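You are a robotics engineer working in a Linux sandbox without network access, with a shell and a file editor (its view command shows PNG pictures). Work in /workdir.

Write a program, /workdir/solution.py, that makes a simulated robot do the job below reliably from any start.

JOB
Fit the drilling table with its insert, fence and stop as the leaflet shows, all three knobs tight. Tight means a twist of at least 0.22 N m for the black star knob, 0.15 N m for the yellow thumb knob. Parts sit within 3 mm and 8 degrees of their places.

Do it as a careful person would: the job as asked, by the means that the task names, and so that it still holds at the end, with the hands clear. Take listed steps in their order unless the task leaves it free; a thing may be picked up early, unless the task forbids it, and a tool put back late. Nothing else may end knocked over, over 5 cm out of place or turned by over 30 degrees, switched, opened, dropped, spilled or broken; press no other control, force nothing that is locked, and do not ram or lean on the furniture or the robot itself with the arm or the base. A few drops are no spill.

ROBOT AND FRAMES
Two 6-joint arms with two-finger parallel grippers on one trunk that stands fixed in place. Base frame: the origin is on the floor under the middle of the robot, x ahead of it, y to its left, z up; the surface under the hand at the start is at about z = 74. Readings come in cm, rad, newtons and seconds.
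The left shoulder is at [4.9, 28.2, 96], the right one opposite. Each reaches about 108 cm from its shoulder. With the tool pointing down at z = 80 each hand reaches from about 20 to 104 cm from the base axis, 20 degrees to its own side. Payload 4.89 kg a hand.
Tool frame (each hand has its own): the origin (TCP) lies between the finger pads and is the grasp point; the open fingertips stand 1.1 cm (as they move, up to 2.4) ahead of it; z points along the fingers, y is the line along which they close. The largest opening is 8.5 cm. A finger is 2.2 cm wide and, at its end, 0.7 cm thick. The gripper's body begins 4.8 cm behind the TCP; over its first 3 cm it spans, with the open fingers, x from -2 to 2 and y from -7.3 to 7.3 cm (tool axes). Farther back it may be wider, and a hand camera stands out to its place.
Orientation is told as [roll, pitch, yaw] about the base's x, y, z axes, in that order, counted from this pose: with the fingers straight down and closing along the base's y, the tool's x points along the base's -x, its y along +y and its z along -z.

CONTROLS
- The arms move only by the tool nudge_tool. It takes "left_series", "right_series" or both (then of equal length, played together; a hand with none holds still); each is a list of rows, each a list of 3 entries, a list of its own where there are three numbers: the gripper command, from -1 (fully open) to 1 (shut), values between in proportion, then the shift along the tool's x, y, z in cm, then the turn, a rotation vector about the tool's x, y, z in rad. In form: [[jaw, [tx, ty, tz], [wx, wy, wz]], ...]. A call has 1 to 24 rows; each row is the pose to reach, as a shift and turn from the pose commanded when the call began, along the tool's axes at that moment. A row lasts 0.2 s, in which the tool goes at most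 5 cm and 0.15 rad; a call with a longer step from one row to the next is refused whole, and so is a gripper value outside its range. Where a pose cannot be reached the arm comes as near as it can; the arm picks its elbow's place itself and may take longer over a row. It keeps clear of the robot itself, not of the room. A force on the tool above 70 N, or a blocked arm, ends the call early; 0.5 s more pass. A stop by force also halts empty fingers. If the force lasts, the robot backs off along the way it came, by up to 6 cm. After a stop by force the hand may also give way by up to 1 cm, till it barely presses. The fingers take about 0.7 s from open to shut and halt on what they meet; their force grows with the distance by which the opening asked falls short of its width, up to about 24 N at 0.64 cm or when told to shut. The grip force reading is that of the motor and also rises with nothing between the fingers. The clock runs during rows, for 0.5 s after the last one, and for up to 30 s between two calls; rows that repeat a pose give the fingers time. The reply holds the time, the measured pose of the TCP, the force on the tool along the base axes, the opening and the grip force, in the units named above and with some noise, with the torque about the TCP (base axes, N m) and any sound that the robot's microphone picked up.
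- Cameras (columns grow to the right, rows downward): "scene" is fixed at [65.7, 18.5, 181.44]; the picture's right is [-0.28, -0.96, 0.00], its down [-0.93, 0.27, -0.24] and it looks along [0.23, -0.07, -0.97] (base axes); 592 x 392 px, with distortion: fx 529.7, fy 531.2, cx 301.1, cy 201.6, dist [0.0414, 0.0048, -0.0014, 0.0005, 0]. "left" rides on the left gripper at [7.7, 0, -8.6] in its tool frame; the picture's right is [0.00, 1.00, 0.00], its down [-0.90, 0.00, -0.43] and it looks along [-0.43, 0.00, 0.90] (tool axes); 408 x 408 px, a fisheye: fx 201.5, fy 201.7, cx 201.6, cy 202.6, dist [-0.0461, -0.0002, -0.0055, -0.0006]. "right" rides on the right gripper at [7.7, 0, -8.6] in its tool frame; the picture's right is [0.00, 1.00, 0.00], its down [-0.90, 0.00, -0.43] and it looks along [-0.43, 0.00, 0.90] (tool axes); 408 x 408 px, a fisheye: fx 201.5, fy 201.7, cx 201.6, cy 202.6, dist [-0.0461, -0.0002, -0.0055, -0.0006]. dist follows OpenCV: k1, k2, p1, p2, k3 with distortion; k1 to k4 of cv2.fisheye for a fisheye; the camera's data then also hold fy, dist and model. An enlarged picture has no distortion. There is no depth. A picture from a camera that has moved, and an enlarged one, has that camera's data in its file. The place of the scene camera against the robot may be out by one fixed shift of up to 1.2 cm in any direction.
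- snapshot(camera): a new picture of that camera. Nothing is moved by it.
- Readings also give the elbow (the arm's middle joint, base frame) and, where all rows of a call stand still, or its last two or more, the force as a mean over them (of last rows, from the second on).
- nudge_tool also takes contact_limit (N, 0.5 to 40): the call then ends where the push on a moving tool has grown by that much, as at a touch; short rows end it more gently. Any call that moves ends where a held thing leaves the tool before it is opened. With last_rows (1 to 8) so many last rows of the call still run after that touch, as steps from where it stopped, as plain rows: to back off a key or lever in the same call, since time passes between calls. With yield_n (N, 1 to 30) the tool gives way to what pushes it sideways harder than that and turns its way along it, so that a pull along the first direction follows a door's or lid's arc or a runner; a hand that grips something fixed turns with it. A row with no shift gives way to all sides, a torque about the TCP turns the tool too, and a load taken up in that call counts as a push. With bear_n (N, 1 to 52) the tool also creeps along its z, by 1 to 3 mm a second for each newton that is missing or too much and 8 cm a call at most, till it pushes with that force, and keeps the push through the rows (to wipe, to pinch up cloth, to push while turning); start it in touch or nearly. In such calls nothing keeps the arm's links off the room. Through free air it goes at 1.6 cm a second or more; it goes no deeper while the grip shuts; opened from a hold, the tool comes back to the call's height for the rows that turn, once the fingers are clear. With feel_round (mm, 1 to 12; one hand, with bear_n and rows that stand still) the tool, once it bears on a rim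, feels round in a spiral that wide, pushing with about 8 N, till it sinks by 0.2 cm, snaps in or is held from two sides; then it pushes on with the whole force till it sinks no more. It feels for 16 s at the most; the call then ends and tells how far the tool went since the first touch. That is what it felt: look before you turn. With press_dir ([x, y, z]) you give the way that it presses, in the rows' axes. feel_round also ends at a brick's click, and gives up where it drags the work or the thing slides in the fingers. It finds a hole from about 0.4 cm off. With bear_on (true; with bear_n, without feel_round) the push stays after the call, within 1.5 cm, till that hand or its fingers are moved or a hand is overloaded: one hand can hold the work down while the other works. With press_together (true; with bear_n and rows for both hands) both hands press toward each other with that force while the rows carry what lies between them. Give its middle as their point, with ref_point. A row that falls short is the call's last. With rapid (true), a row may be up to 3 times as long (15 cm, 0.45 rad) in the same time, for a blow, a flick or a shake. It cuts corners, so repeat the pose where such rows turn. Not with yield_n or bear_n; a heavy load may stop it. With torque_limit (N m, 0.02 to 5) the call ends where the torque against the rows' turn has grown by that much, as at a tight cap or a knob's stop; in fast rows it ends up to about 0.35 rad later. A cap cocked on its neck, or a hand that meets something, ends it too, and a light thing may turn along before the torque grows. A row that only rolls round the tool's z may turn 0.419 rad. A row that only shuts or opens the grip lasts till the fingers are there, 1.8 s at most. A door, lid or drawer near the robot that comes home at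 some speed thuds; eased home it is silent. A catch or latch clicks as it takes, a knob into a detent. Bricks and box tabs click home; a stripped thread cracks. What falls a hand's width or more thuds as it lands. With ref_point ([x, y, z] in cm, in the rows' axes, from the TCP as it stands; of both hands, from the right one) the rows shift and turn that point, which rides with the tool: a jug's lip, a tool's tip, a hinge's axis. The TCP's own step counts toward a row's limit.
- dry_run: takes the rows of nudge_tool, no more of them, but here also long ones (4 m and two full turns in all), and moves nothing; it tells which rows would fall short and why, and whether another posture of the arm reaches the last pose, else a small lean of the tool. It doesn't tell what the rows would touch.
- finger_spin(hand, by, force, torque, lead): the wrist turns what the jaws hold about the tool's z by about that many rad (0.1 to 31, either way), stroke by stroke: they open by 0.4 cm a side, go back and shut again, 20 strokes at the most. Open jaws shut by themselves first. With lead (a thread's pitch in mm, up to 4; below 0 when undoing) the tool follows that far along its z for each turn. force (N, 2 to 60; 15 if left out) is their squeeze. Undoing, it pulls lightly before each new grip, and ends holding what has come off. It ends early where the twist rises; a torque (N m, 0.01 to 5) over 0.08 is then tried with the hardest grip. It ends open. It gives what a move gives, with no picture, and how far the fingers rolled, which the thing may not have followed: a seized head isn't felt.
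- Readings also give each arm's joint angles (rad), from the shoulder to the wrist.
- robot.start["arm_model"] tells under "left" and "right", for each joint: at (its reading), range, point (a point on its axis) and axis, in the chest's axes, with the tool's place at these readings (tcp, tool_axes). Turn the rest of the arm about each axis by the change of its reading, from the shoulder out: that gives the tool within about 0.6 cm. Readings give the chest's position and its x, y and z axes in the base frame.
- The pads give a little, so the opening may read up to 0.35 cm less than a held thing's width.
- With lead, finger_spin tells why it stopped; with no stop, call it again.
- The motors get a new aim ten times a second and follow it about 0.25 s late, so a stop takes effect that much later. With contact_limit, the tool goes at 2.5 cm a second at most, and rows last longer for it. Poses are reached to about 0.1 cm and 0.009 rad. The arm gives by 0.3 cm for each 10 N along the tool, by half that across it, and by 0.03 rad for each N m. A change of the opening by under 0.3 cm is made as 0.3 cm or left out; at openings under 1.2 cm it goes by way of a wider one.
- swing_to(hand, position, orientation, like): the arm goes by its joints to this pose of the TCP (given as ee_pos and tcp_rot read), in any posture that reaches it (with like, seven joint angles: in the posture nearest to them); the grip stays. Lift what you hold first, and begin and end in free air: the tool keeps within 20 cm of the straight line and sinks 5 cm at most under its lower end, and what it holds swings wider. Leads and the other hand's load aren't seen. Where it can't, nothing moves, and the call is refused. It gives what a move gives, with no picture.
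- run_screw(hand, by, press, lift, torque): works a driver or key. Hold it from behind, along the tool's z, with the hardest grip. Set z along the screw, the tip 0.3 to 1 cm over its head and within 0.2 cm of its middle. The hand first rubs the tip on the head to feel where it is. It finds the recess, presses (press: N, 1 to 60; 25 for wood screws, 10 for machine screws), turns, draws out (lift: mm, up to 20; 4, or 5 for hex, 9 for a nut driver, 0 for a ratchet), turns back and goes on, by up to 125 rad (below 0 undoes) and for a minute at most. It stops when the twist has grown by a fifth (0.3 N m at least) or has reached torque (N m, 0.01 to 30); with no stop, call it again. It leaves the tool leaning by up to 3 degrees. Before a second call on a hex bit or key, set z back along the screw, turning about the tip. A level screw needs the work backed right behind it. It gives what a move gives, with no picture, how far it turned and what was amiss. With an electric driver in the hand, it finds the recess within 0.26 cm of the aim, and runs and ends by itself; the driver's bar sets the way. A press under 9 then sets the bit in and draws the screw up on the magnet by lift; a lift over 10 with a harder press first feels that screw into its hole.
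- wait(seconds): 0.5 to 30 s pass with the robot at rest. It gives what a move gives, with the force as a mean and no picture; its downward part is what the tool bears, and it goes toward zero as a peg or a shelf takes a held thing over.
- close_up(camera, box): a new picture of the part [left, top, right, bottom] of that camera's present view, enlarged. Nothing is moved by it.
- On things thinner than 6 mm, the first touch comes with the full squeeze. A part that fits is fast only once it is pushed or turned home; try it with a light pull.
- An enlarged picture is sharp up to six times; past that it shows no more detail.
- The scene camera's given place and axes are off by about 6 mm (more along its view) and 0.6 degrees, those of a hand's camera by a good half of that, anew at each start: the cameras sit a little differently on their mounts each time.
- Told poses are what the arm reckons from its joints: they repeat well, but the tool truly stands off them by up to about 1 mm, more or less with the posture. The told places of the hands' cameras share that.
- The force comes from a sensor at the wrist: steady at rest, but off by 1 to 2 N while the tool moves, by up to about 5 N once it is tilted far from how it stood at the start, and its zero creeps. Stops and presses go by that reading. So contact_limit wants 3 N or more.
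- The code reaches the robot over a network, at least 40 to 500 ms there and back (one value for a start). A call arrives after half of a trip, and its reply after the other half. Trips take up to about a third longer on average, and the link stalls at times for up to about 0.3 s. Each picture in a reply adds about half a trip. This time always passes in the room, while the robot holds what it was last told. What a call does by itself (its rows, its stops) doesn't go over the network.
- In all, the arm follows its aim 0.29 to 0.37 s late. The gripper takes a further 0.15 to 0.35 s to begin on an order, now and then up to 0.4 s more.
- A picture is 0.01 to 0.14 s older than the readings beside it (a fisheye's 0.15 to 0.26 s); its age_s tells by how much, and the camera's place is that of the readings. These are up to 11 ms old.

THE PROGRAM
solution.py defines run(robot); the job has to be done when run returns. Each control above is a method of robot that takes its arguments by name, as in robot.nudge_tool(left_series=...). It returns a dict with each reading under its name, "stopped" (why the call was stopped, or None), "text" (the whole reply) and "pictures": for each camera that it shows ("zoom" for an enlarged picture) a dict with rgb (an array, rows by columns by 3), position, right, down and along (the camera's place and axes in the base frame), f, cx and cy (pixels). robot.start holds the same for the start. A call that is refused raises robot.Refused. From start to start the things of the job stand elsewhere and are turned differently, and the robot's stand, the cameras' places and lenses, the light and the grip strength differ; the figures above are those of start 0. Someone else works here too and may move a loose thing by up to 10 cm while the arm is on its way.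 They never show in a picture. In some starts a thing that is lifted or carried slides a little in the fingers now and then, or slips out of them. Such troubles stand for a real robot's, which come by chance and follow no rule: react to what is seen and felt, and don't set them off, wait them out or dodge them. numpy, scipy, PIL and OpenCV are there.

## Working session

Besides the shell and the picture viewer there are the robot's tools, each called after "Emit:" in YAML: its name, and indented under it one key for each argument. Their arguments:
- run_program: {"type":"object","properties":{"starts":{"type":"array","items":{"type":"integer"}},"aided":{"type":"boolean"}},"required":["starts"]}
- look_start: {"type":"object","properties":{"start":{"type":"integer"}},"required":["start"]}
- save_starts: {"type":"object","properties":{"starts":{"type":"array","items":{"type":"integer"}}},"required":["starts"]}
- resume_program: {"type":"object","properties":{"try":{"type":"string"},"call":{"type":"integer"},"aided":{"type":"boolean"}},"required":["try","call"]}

Start 0 reads:
t: 0.0
left_ee_pos: [59.77, 24.19, 104.71]
left_tcp_rot: [0.0, 0.0, 0.0]
left_force: [0.0, 0.0, 0.0]
left_ft_torque: [0.0, 0.0, 0.0]
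left_finger_gap: 8.52
left_grip_force: 0.1
left_joint angles: [0.08, 0.162, 0.0, 1.641, 1.803, 1.571, 0.08]
left_elbow: [12.79, 40.69, 137.9]
right_ee_pos: [65.91, -28.56, 100.87]
right_tcp_rot: [0.002, 0.0, 0.0]
right_force: [0.0, 0.0, 0.0]
right_ft_torque: [0.0, 0.0, 0.0]
right_finger_gap: 8.52
right_grip_force: 0.0
right_joint angles: [0.0, 0.297, 0.0, 1.574, 1.871, 1.569, 0.0]
right_elbow: [18.42, -41.3, 136.6]
chest position: [0.01, -0.01, 96.0]
chest axes: [[1.0, 0.0, 0.0], [0.0, 1.0, 0.0], [0.0, 0.0, 1.0]]
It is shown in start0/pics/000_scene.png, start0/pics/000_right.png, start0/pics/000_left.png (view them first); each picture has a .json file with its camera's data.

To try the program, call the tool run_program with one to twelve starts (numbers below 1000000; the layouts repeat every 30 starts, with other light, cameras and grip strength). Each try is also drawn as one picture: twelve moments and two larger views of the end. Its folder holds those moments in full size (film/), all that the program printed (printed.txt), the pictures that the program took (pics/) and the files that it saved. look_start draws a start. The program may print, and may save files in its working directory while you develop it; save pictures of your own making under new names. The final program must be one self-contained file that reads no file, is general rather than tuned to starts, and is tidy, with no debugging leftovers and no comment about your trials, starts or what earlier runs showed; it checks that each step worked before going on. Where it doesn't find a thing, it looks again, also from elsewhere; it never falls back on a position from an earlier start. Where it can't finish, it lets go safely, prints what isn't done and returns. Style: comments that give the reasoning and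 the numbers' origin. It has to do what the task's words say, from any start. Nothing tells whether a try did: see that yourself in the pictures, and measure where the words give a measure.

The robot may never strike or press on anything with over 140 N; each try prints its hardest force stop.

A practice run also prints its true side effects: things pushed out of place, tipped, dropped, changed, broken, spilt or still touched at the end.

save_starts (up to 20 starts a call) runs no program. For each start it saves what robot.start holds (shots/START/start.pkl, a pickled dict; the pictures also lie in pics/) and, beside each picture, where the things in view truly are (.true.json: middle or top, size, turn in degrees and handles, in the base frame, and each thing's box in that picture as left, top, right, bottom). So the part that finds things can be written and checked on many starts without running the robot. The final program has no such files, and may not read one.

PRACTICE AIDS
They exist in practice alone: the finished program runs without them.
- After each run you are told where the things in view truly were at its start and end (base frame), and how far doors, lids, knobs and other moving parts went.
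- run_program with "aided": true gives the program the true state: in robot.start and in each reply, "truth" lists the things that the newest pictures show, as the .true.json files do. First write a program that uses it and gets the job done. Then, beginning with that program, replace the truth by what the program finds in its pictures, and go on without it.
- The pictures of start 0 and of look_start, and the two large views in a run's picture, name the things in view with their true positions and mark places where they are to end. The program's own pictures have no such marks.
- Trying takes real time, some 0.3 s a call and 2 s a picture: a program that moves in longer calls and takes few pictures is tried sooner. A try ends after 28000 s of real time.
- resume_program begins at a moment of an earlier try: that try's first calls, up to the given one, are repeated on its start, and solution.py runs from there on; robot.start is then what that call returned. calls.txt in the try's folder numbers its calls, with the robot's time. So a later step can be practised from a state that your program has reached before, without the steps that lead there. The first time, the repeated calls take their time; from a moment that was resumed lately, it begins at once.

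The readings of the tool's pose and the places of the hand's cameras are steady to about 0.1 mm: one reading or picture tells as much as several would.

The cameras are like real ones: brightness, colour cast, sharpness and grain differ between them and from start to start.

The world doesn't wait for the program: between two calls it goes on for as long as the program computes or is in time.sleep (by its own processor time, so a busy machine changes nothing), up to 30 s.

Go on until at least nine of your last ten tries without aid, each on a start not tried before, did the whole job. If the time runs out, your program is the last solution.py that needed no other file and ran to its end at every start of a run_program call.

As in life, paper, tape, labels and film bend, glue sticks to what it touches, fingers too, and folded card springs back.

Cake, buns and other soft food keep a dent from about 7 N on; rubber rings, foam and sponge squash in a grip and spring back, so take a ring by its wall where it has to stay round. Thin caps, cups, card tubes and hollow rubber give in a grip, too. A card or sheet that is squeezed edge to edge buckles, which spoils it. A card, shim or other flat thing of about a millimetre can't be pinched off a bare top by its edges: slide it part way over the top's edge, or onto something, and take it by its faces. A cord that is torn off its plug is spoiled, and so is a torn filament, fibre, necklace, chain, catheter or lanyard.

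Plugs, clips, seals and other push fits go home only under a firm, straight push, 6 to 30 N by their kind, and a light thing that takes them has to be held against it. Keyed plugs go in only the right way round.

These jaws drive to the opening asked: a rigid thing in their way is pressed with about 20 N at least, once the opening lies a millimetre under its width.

```bash
cd /workdir; ls -laR . | head -50; cat start0/pics/*.json; nproc; free -g; python3 -c "import cv2, numpy, scipy; print(cv2.__version__, numpy.__version__, scipy.__version__)"
```

```text
.:
total 16
drwxr-xr-x  4 agent agent 4096 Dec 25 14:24 .
drwxr-xr-x 22 root  root  4096 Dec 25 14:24 ..
drwxr-xr-x  2 agent agent 4096 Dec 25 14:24 pics
drwxr-xr-x  3 agent agent 4096 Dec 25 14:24 start0

./pics:
total 8
drwxr-xr-x 2 agent agent 4096 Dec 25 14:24 .
drwxr-xr-x 4 agent agent 4096 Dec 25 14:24 ..

./start0:
total 12
drwxr-xr-x 3 agent agent 4096 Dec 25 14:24 .
drwxr-xr-x 4 agent agent 4096 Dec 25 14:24 ..
drwxr-xr-x 2 agent agent 4096 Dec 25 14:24 pics

./start0/pics:
total 828
drwxr-xr-x 2 agent agent   4096 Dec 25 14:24 .
drwxr-xr-x 3 agent agent   4096 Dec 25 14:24 ..
-rw-r--r-- 1 agent agent    268 Jan  1  1970 000_left.json
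-rw-r--r-- 1 agent agent 234855 Jan  1  1970 000_left.png
-rw-r--r-- 1 agent agent    271 Jan  1  1970 000_right.json
-rw-r--r-- 1 agent agent 225980 Jan  1  1970 000_right.png
-rw-r--r-- 1 agent agent    273 Jan  1  1970 000_scene.json
-rw-r--r-- 1 agent agent 358714 Jan  1  1970 000_scene.png
{"position": [52.11, 24.17, 113.35], "right": [0.0002, 1.0, -0.0], "down": [0.9022, -0.0002, 0.4315], "along": [0.4315, -0.0, -0.9022], "f": 201.5, "cx": 201.6, "cy": 202.6, "fy": 201.7, "dist": [-0.0461, -0.0002, -0.0055, -0.0006], "model": "fisheye", "age_s": 0.225}{"position": [58.31, -28.56, 109.36], "right": [0.0002, 1.0, 0.0016], "down": [0.902, -0.0008, 0.4318], "along": [0.4318, 0.0014, -0.902], "f": 201.5, "cx": 201.6, "cy": 202.6, "fy": 201.7, "dist": [-0.0461, -0.0002, -0.0055, -0.0006], "model": "fisheye", "age_s": 0.202}{"position": [65.7, 18.5, 181.44], "right": [-0.2796, -0.9601, 0.0], "down": [-0.9317, 0.2714, -0.2413], "along": [0.2317, -0.0675, -0.9704], "f": 529.7, "cx": 301.1, "cy": 201.6, "fy": 531.2, "dist": [0.0414, 0.0048, -0.0014, 0.0005, 0], "model": "radial", "age_s": 0.047}2
               total        used        free      shared  buff/cache   available
Mem:               3           0           3           0           0           3
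Swap:              0           0           0
4.12.0 2.3.5 1.16.1
```

View /workdir/start0/pics/000_scene.png

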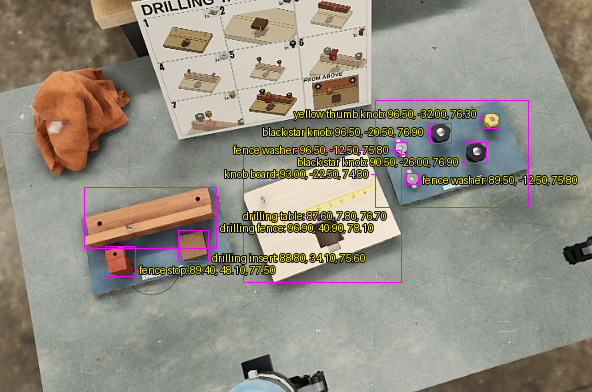

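View /workdir/start0/pics/000_right.png

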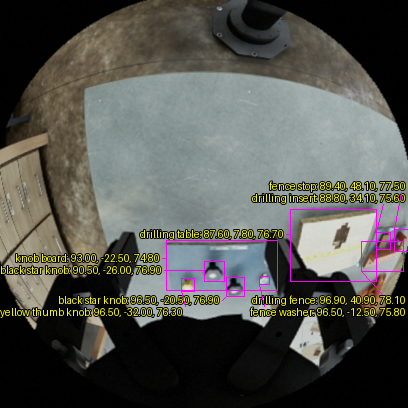

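View /workdir/start0/pics/000_left.png

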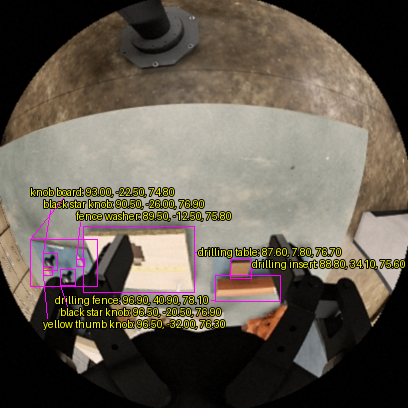

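Emit:
save_starts:
  starts: [0,1,2,3,4,5,6,7,8,9,10,11,12,13,14,15,16,17,18,19]

```text
shots/0: start.pkl, pics/000_scene.true.json, pics/000_right.true.json, pics/000_left.true.json
shots/1: start.pkl, pics/000_scene.true.json, pics/000_right.true.json, pics/000_left.true.json
shots/2: start.pkl, pics/000_scene.true.json, pics/000_right.true.json, pics/000_left.true.json
shots/3: start.pkl, pics/000_scene.true.json, pics/000_right.true.json, pics/000_left.true.json
shots/4: start.pkl, pics/000_scene.true.json, pics/000_right.true.json, pics/000_left.true.json
shots/5: start.pkl, pics/000_scene.true.json, pics/000_right.true.json, pics/000_left.true.json
shots/6: start.pkl, pics/000_scene.true.json, pics/000_right.true.json, pics/000_left.true.json
shots/7: start.pkl, pics/000_scene.true.json, pics/000_right.true.json, pics/000_left.true.json
shots/8: start.pkl, pics/000_scene.true.json, pics/000_right.true.json, pics/000_left.true.json
shots/9: start.pkl, pics/000_scene.true.json, pics/000_right.true.json, pics/000_left.true.json
shots/10: start.pkl, pics/000_scene.true.json, pics/000_right.true.json, pics/000_left.true.json
shots/11: start.pkl, pics/000_scene.true.json, pics/000_right.true.json, pics/000_left.true.json
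shots/12: start.pkl, pics/000_scene.true.json, pics/000_right.true.json, pics/000_left.true.json
shots/13: start.pkl, pics/000_scene.true.json, pics/000_right.true.json, pics/000_left.true.json
shots/14: start.pkl, pics/000_scene.true.json, pics/000_right.true.json, pics/000_left.true.json
shots/15: start.pkl, pics/000_scene.true.json, pics/000_right.true.json, pics/000_left.true.json
shots/16: start.pkl, pics/000_scene.true.json, pics/000_right.true.json, pics/000_left.true.json
shots/17: start.pkl, pics/000_scene.true.json, pics/000_right.true.json, pics/000_left.true.json
shots/18: start.pkl, pics/000_scene.true.json, pics/000_right.true.json, pics/000_left.true.json
shots/19: start.pkl, pics/000_scene.true.json, pics/000_right.true.json, pics/000_left.true.json
```

```bash
cd /workdir; cat > solution.py <<'EOF'
import numpy as np
def run(robot):
    print(robot.start.keys())
    print(robot.start.get('truth'))
    print(robot.start['arm_model'])
    for box in ([130,0,380,145],[130,0,260,80],[210,0,330,70],[280,0,380,60],[145,50,245,120],[220,35,310,110],[290,30,380,115],[160,85,260,145],[230,70,320,130],[70,170,240,300],[235,160,410,290],[370,90,535,215]):
        r=robot.close_up(camera='scene',box=box)
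        print(r['text'])
EOF
```

```text
(no output)
```

Emit:
run_program:
  starts: [0]
  aided: true

```text
start 0: the program ran to its end; ended at 3 s after 12 calls; force stops 0; side effects: none; picture: runs/002_start0/film.png
truly, at the start (base frame, cm): drilling table middle [87.6, 7.8, 76.7], turned -86.0 degrees; drilling insert middle [88.8, 34.1, 75.6], turned -92.0 degrees; drilling fence middle [96.9, 40.9, 78.1], turned -92.0 degrees; fence stop middle [89.4, 48.1, 77.5], turned -92.0 degrees; fence washer middle [89.5, -12.5, 75.8], turned -90.0 degrees; fence washer middle [96.5, -12.5, 75.8], turned -90.0 degrees; black star knob middle [96.5, -20.5, 76.9], turned -90.0 degrees; black star knob middle [90.5, -26.0, 76.9], turned -90.0 degrees; yellow thumb knob middle [96.5, -32.0, 76.3], turned -90.0 degrees; knob board middle [93.0, -22.5, 74.8], turned -90.0 degrees
truly, at the end (base frame, cm): drilling table middle [87.6, 7.8, 76.7], turned -86.0 degrees; drilling insert middle [88.8, 34.1, 75.6], turned -92.0 degrees; drilling fence middle [96.9, 40.9, 78.1], turned -92.0 degrees; fence stop middle [89.4, 48.1, 77.5], turned -92.0 degrees; fence washer middle [89.5, -12.5, 75.8], turned -90.0 degrees; fence washer middle [96.5, -12.5, 75.8], turned -90.0 degrees; black star knob middle [96.5, -20.5, 76.9], turned -90.0 degrees; black star knob middle [90.5, -26.0, 76.9], turned -90.0 degrees; yellow thumb knob middle [96.5, -32.0, 76.3], turned -90.0 degrees; knob board middle [93.0, -22.5, 74.8], turned -90.0 degrees
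re': [96.5, -20.5, 76.9], 'size': [4.1, 3.8, 4.1], 'yaw': -90.0, 'tilt': 0, 'foot_top_z': [74.9, 79.0]}, {'name': 'black star knob', 'centre': [90.5, -26.0, 76.9], 'size': [4.1, 3.8, 4.1], 'yaw': -90.0, 'tilt': 0, 'foot_top_z': [74.9, 79.0]}, {'name': 'yellow thumb knob', 'centre': [96.5, -32.0, 76.3], 'size': [2.9, 2.7, 2.8], 'yaw': -90.0, 'tilt': 0, 'foot_top_z': [74.9, 77.7]}, {'name': 'knob board', 'centre': [93.0, -22.5, 74.8], 'size': [28.0, 16.0, 1.7], 'yaw': -90.0, 'tilt': 0, 'foot_top_z': [74.0, 75.7]}]
{'left': {'at': [0.08063, 0.16232, 0.0, 1.64078, 1.80345, 1.57045, 0.08063], 'range': [[-2.96706, 2.96706], [-1.65806, 1.95477], [0.0, 0.0], [0.03491, 2.86234], [-1.15192, 4.76475], [-2.96706, 2.96706], [-3.05433, 3.05433]], 'point': [[6.0, 42.0, 0.0], [4.89, 28.24, 0.0], [4.89, 28.24, 0.0], [12.79, 40.75, 41.94], [50.81, 37.67, 32.92], [49.79, 25.02, 32.92], [59.76, 24.21, 22.92]], 'axis': [[0.0, 0.0, -1.0], [0.0806, 0.9967, 0.0], [0.0, 0.0, 0.0], [0.0806, 0.9967, 0.0], [-0.0806, -0.9967, 0.0], [0.9967, -0.0806, 0.0003], [-0.0003, 0.0004, 1.0]], 'slides': [False, False, False, False, False, False, False], 'tcp': [59.76, 24.2, 8.71], 'tool_axes': [[-1.0, 0.0, -0.0003], [0.0, 1.0, -0.0004], [0.0003, -0.0004, -1.0]]}, 'right': {'at': [0.0, 0.29706, 0.0, 1.57376, 1.87117, 1.56957, -0.00017], 'range': [[-2.96706, 2.96706], [-1.65806, 1.95477], [0.0, 0.0], [0.03491, 2.86234], [-1.15192, 4.76475], [-2.96706, 2.96706], [-3.05433, 3.05433]], 'point': [[6.0, -42.0, 0.0], [6.0, -28.2, 0.0], [6.0, -28.2, 0.0], [18.44, -41.3, 40.64], [55.89, -41.3, 29.05], [55.89, -28.6, 29.05], [65.9, -28.59, 19.06]], 'axis': [[0.0, 0.0, 1.0], [0.0, 1.0, 0.0], [0.0, 0.0, 0.0], [0.0, 1.0, 0.0], [0.0, -1.0, 0.0], [-1.0, 0.0, -0.0004], [0.0004, 0.0012, -1.0]], 'slides': [False, False, False, False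, False, False, False], 'tcp': [65.9, -28.57, 4.85], 'tool_axes': [[-1.0, -0.0002, -0.0004], [-0.0002, 1.0, 0.0012], [0.0004, 0.0012, -1.0]]}}
2.38 times; it has an f, cx and cy of its own
4.58 times; it has an f, cx and cy of its own
4.95 times; it has an f, cx and cy of its own
5.95 times; it has an f, cx and cy of its own
5.65 times; it has an f, cx and cy of its own
5.29 times; it has an f, cx and cy of its own
4.67 times; it has an f, cx and cy of its own
5.94 times; it has an f, cx and cy of its own
6.59 times; it has an f, cx and cy of its own
3.03 times; it has an f, cx and cy of its own
3.03 times; it has an f, cx and cy of its own
3.16 times; it has an f, cx and cy of its own
```

```bash
cd /workdir; ls -R runs | head -60; cat runs/002_start0/printed.txt | head -3; cat shots/0/pics/000_scene.true.json
```

```text
runs:
002_start0

runs/002_start0:
calls.txt
film
film.png
pics
printed.txt
solution.py

runs/002_start0/film:
00_0s.png
01_0s.png
02_0s.png
03_0s.png
04_0s.png
05_0s.png
06_3s.png
07_3s.png
08_3s.png
09_3s.png
10_3s.png
11_3s.png

runs/002_start0/pics:
000_left.json
000_left.png
000_right.json
000_right.png
000_scene.json
000_scene.png
001_zoom.json
001_zoom.png
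002_zoom.json
002_zoom.png
003_zoom.json
003_zoom.png
004_zoom.json
004_zoom.png
005_zoom.json
005_zoom.png
006_zoom.json
006_zoom.png
007_zoom.json
007_zoom.png
008_zoom.json
008_zoom.png
009_zoom.json
009_zoom.png
010_zoom.json
010_zoom.png
011_zoom.json
011_zoom.png
012_zoom.json
012_zoom.png
dict_keys(['stopped', 'text', 't', 'left_ee_pos', 'left_tcp_rot', 'left_force', 'left_ft_torque', 'left_finger_gap', 'left_grip_force', 'left_joint angles', 'left_elbow', 'right_ee_pos', 'right_tcp_rot', 'right_force', 'right_ft_torque', 'right_finger_gap', 'right_grip_force', 'right_joint angles', 'right_elbow', 'chest position', 'chest axes', 'truth', 'pictures', 'arm_model'])
[{'name': 'drilling table', 'centre': [87.6, 7.8, 76.7], 'size': [27.0, 19.0, 5.5], 'yaw': -86.0, 'tilt': 0, 'foot_top_z': [74.0, 79.5]}, {'name': 'drilling insert', 'centre': [88.8, 34.1, 75.6], 'size': [5.0, 5.0, 1.4], 'yaw': -92.0, 'tilt': 0, 'foot_top_z': [74.9, 76.3]}, {'name': 'drilling fence', 'centre': [96.9, 40.9, 78.1], 'size': [25.0, 6.3, 6.4], 'yaw': -92.0, 'tilt': 0, 'foot_top_z': [74.9, 81.3]}, {'name': 'fence stop', 'centre': [89.4, 48.1, 77.5], 'size': [3.4, 4.4, 5.2], 'yaw': -92.0, 'tilt': 0, 'foot_top_z': [74.9, 80.1]}, {'name': 'fence washer', 'centre': [89.5, -12.5, 75.8], 'size': [2.4, 2.4, 0.3], 'yaw': -90.0, 'tilt': 0, 'foot_top_z': [75.7, 76.0]}, {'name': 'fence washer', 'centre': [96.5, -12.5, 75.8], 'size': [2.4, 2.4, 0.3], 'yaw': -90.0, 'tilt': 0, 'foot_top_z': [75.7, 76.0]}, {'name': 'black star knob', 'centre': [96.5, -20.5, 76.9], 'size': [4.1, 3.8, 4.1], 'yaw': -90.0, 'tilt': 0, 'foot_top_z': [74.9, 79.0]}, {'name': 'black star knob', 'centre': [90.5, -26.0, 76.9], 'size': [4.1, 3.8, 4.1], 'yaw': -90.0, 'tilt': 0, 'foot_top_z': [74.9, 79.0]}, {'name': 'yellow thumb knob', 'centre':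 [96.5, -32.0, 76.3], 'size': [2.9, 2.7, 2.8], 'yaw': -90.0, 'tilt': 0, 'foot_top_z': [74.9, 77.7]}, {'name': 'knob board', 'centre': [93.0, -22.5, 74.8], 'size': [28.0, 16.0, 1.7], 'yaw': -90.0, 'tilt': 0, 'foot_top_z': [74.0, 75.7]}]
{'left': {'at': [0.08063, 0.16232, 0.0, 1.64078, 1.80345, 1.57045, 0.08063], 'range': [[-2.96706, 2.96706], [-1.65806, 1.95477], [0.0, 0.0], [0.03491, 2.86234], [-1.15192, 4.76475], [-2.96706, 2.96706], [-3.05433, 3.05433]], 'point': [[6.0, 42.0, 0.0], [4.89, 28.24, 0.0], [4.89, 28.24, 0.0], [12.79, 40.75, 41.94], [50.81, 37.67, 32.92], [49.79, 25.02, 32.92], [59.76, 24.21, 22.92]], 'axis': [[0.0, 0.0, -1.0], [0.0806, 0.9967, 0.0], [0.0, 0.0, 0.0], [0.0806, 0.9967, 0.0], [-0.0806, -0.9967, 0.0], [0.9967, -0.0806, 0.0003], [-0.0003, 0.0004, 1.0]], 'slides': [False, False, False, False, False, False, False], 'tcp': [59.76, 24.2, 8.71], 'tool_axes': [[-1.0, 0.0, -0.0003], [0.0, 1.0, -0.0004], [0.0003, -0.0004, -1.0]]}, 'right': {'at': [0.0, 0.29706, 0.0, 1.57376, 1.87117, 1.56957, -0.00017], 'range': [[-2.96706, 2.96706], [-1.65806, 1.95477], [0.0, 0.0], [0.03491, 2.86234], [-1.15192, 4.76475], [-2.96706, 2.96706], [-3.05433, 3.05433]], 'point': [[6.0, -42.0, 0.0], [6.0, -28.2, 0.0], [6.0, -28.2, 0.0], [18.44, -41.3, 40.64], [55.89, -41.3, 29.05], [55.89, -28.6, 29.05], [65.9, -28.59, 19.06]], 'axis': [[0.0, 0.0, 1.0], [0.0, 1.0, 0.0], [0.0, 0.0, 0.0], [0.0, 1.0, 0.0], [0.0, -1.0, 0.0], [-1.0, 0.0, -0.0004], [0.0004, 0.0012, -1.0]], 'slides': [False, False, False, False, False, False, False], 'tcp': [65.9, -28.57, 4.85], 'tool_axes': [[-1.0, -0.0002, -0.0004], [-0.0002, 1.0, 0.0012], [0.0004, 0.0012, -1.0]]}}
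{"time_s": 0.0, "things": [{"name": "drilling table", "centre": [87.6, 7.8, 76.7], "size": [27.0, 19.0, 5.5], "yaw": -86.0, "tilt": 0, "foot_top_z": [74.0, 79.5], "box": [243, 150, 401, 282]}, {"name": "drilling insert", "centre": [88.8, 34.1, 75.6], "size": [5.0, 5.0, 1.4], "yaw": -92.0, "tilt": 0, "foot_top_z": [74.9, 76.3], "box": [178, 230, 208, 261]}, {"name": "drilling fence", "centre": [96.9, 40.9, 78.1], "size": [25.0, 6.3, 6.4], "yaw": -92.0, "tilt": 0, "foot_top_z": [74.9, 81.3], "box": [84, 187, 216, 248]}, {"name": "fence stop", "centre": [89.4, 48.1, 77.5], "size": [3.4, 4.4, 5.2], "yaw": -92.0, "tilt": 0, "foot_top_z": [74.9, 80.1], "box": [105, 246, 135, 276]}, {"name": "fence washer", "centre": [89.5, -12.5, 75.8], "size": [2.4, 2.4, 0.3], "yaw": -90.0, "tilt": 0, "foot_top_z": [75.7, 76.0], "box": [406, 173, 418, 184]}, {"name": "fence washer", "centre": [96.5, -12.5, 75.8], "size": [2.4, 2.4, 0.3], "yaw": -90.0, "tilt": 0, "foot_top_z": [75.7, 76.0], "box": [395, 142, 407, 154]}, {"name": "black star knob", "centre": [96.5, -20.5, 76.9], "size": [4.1, 3.8, 4.1], "yaw": -90.0, "tilt": 0, "foot_top_z": [74.9, 79.0], "box": [430, 123, 451, 143]}, {"name": "black star knob", "centre": [90.5, -26.0, 76.9], "size": [4.1, 3.8, 4.1], "yaw": -90.0, "tilt": 0, "foot_top_z": [74.9, 79.0], "box": [465, 142, 486, 163]}, {"name": "yellow thumb knob", "centre": [96.5, -32.0, 76.3], "size": [2.9, 2.7, 2.8], "yaw": -90.0, "tilt": 0, "foot_top_z": [74.9, 77.7], "box": [483, 113, 499, 128]}, {"name": "knob board", "centre": [93.0, -22.5, 74.8], "size": [28.0, 16.0, 1.7], "yaw": -90.0, "tilt": 0, "foot_top_z": [74.0, 75.7], "box": [375, 100, 528, 207]}]}
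```

View /workdir/runs/002_start0/pics/001_zoom.png

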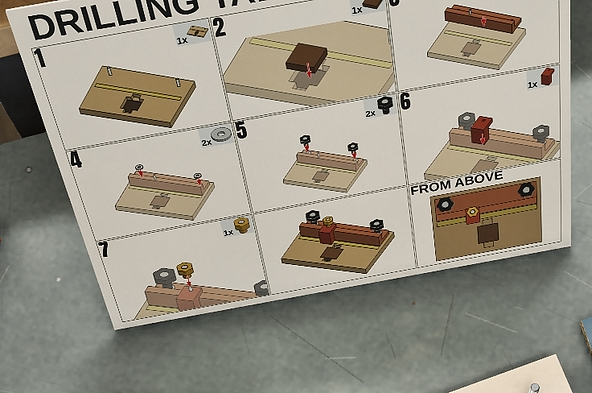

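View /workdir/runs/002_start0/film.png

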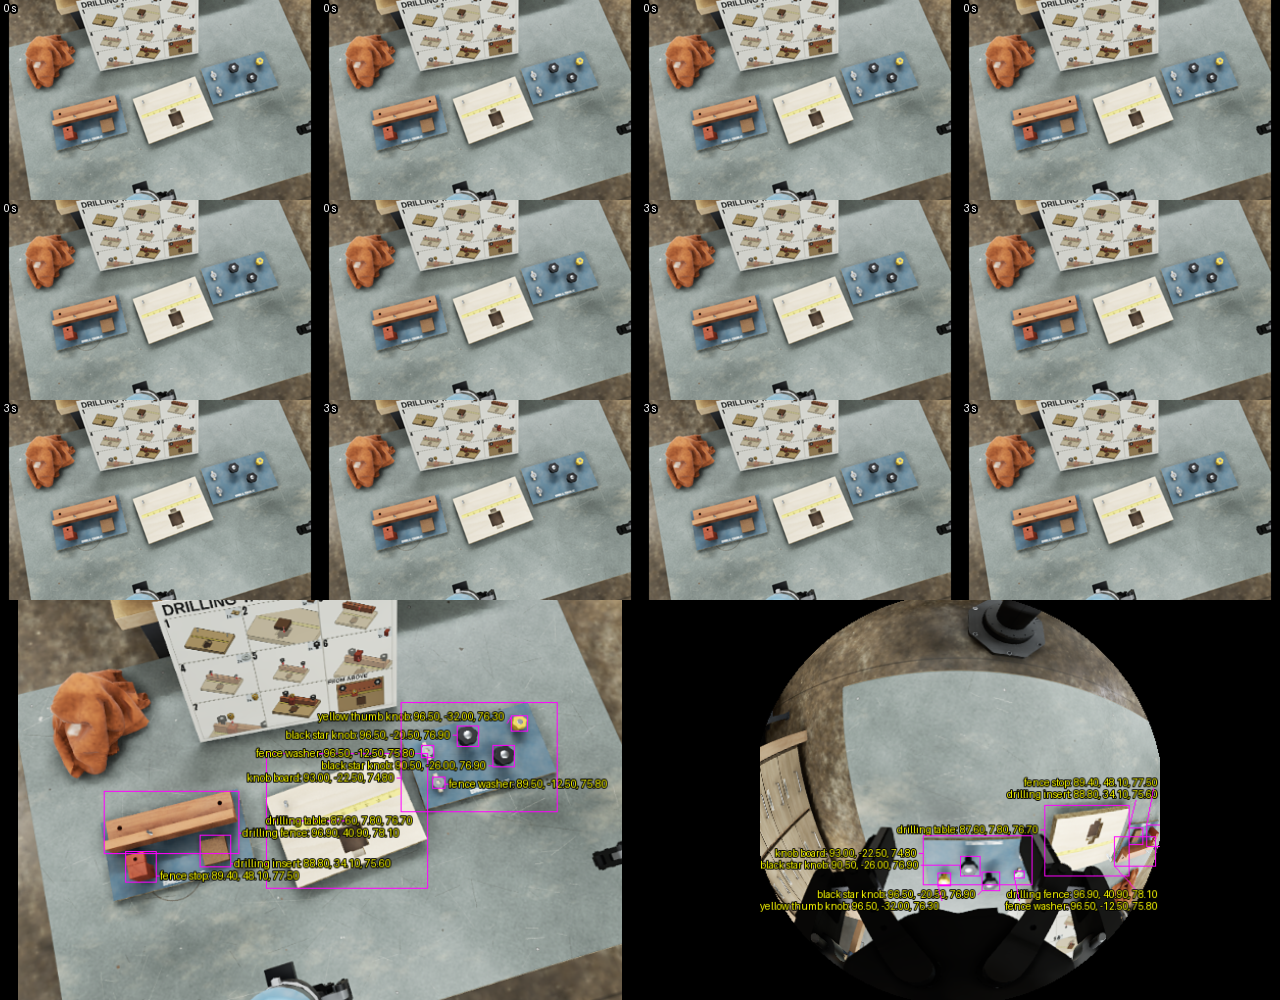

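View /workdir/runs/002_start0/pics/010_zoom.png

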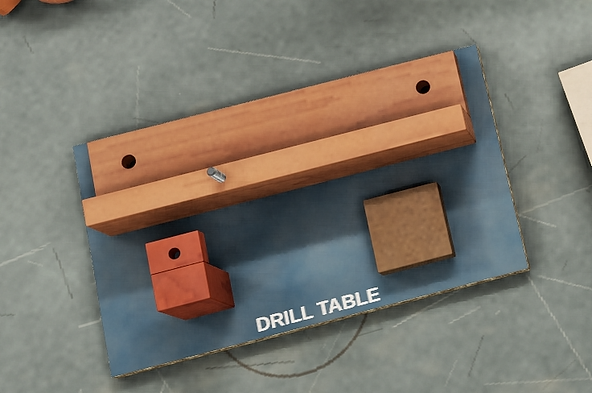

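View /workdir/runs/002_start0/pics/011_zoom.png

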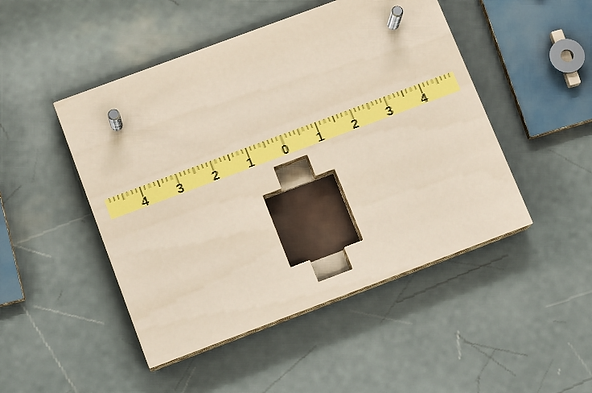

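View /workdir/runs/002_start0/pics/012_zoom.png

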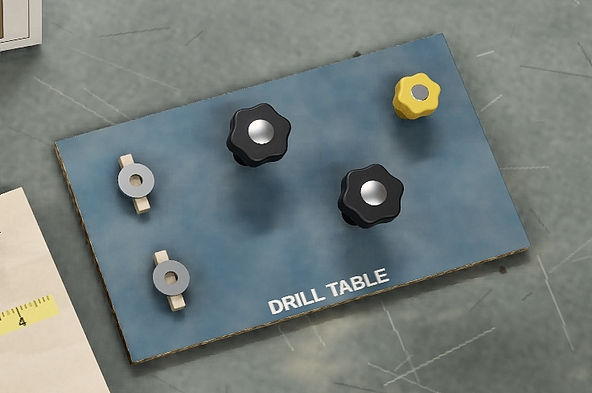

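```bash
cd /workdir; python3 -c "
from PIL import Image
ims=[Image.open(f'runs/002_start0/pics/{i:03d}_zoom.png') for i in range(2,10)]
W=Image.new('RGB',(592*2,392*4))
for i,im in enumerate(ims):
    print(im.size); W.paste(im,((i%2)*592,(i//2)*392))
W.save('pics/leaf.png')
ims=[Image.open(f'shots/{i}/pics/000_scene.png') for i in range(20)]
for k in range(2):
    W=Image.new('RGB',(592*3,392*4))
    for i,im in enumerate(ims[k*10:k*10+10]): W.paste(im,((i%3)*592,(i//3)*392))
    W.save(f'pics/starts{k}.png')
"
```

```text
(592, 393)
(592, 393)
(592, 393)
(592, 393)
(592, 393)
(592, 393)
(592, 393)
(592, 393)
```

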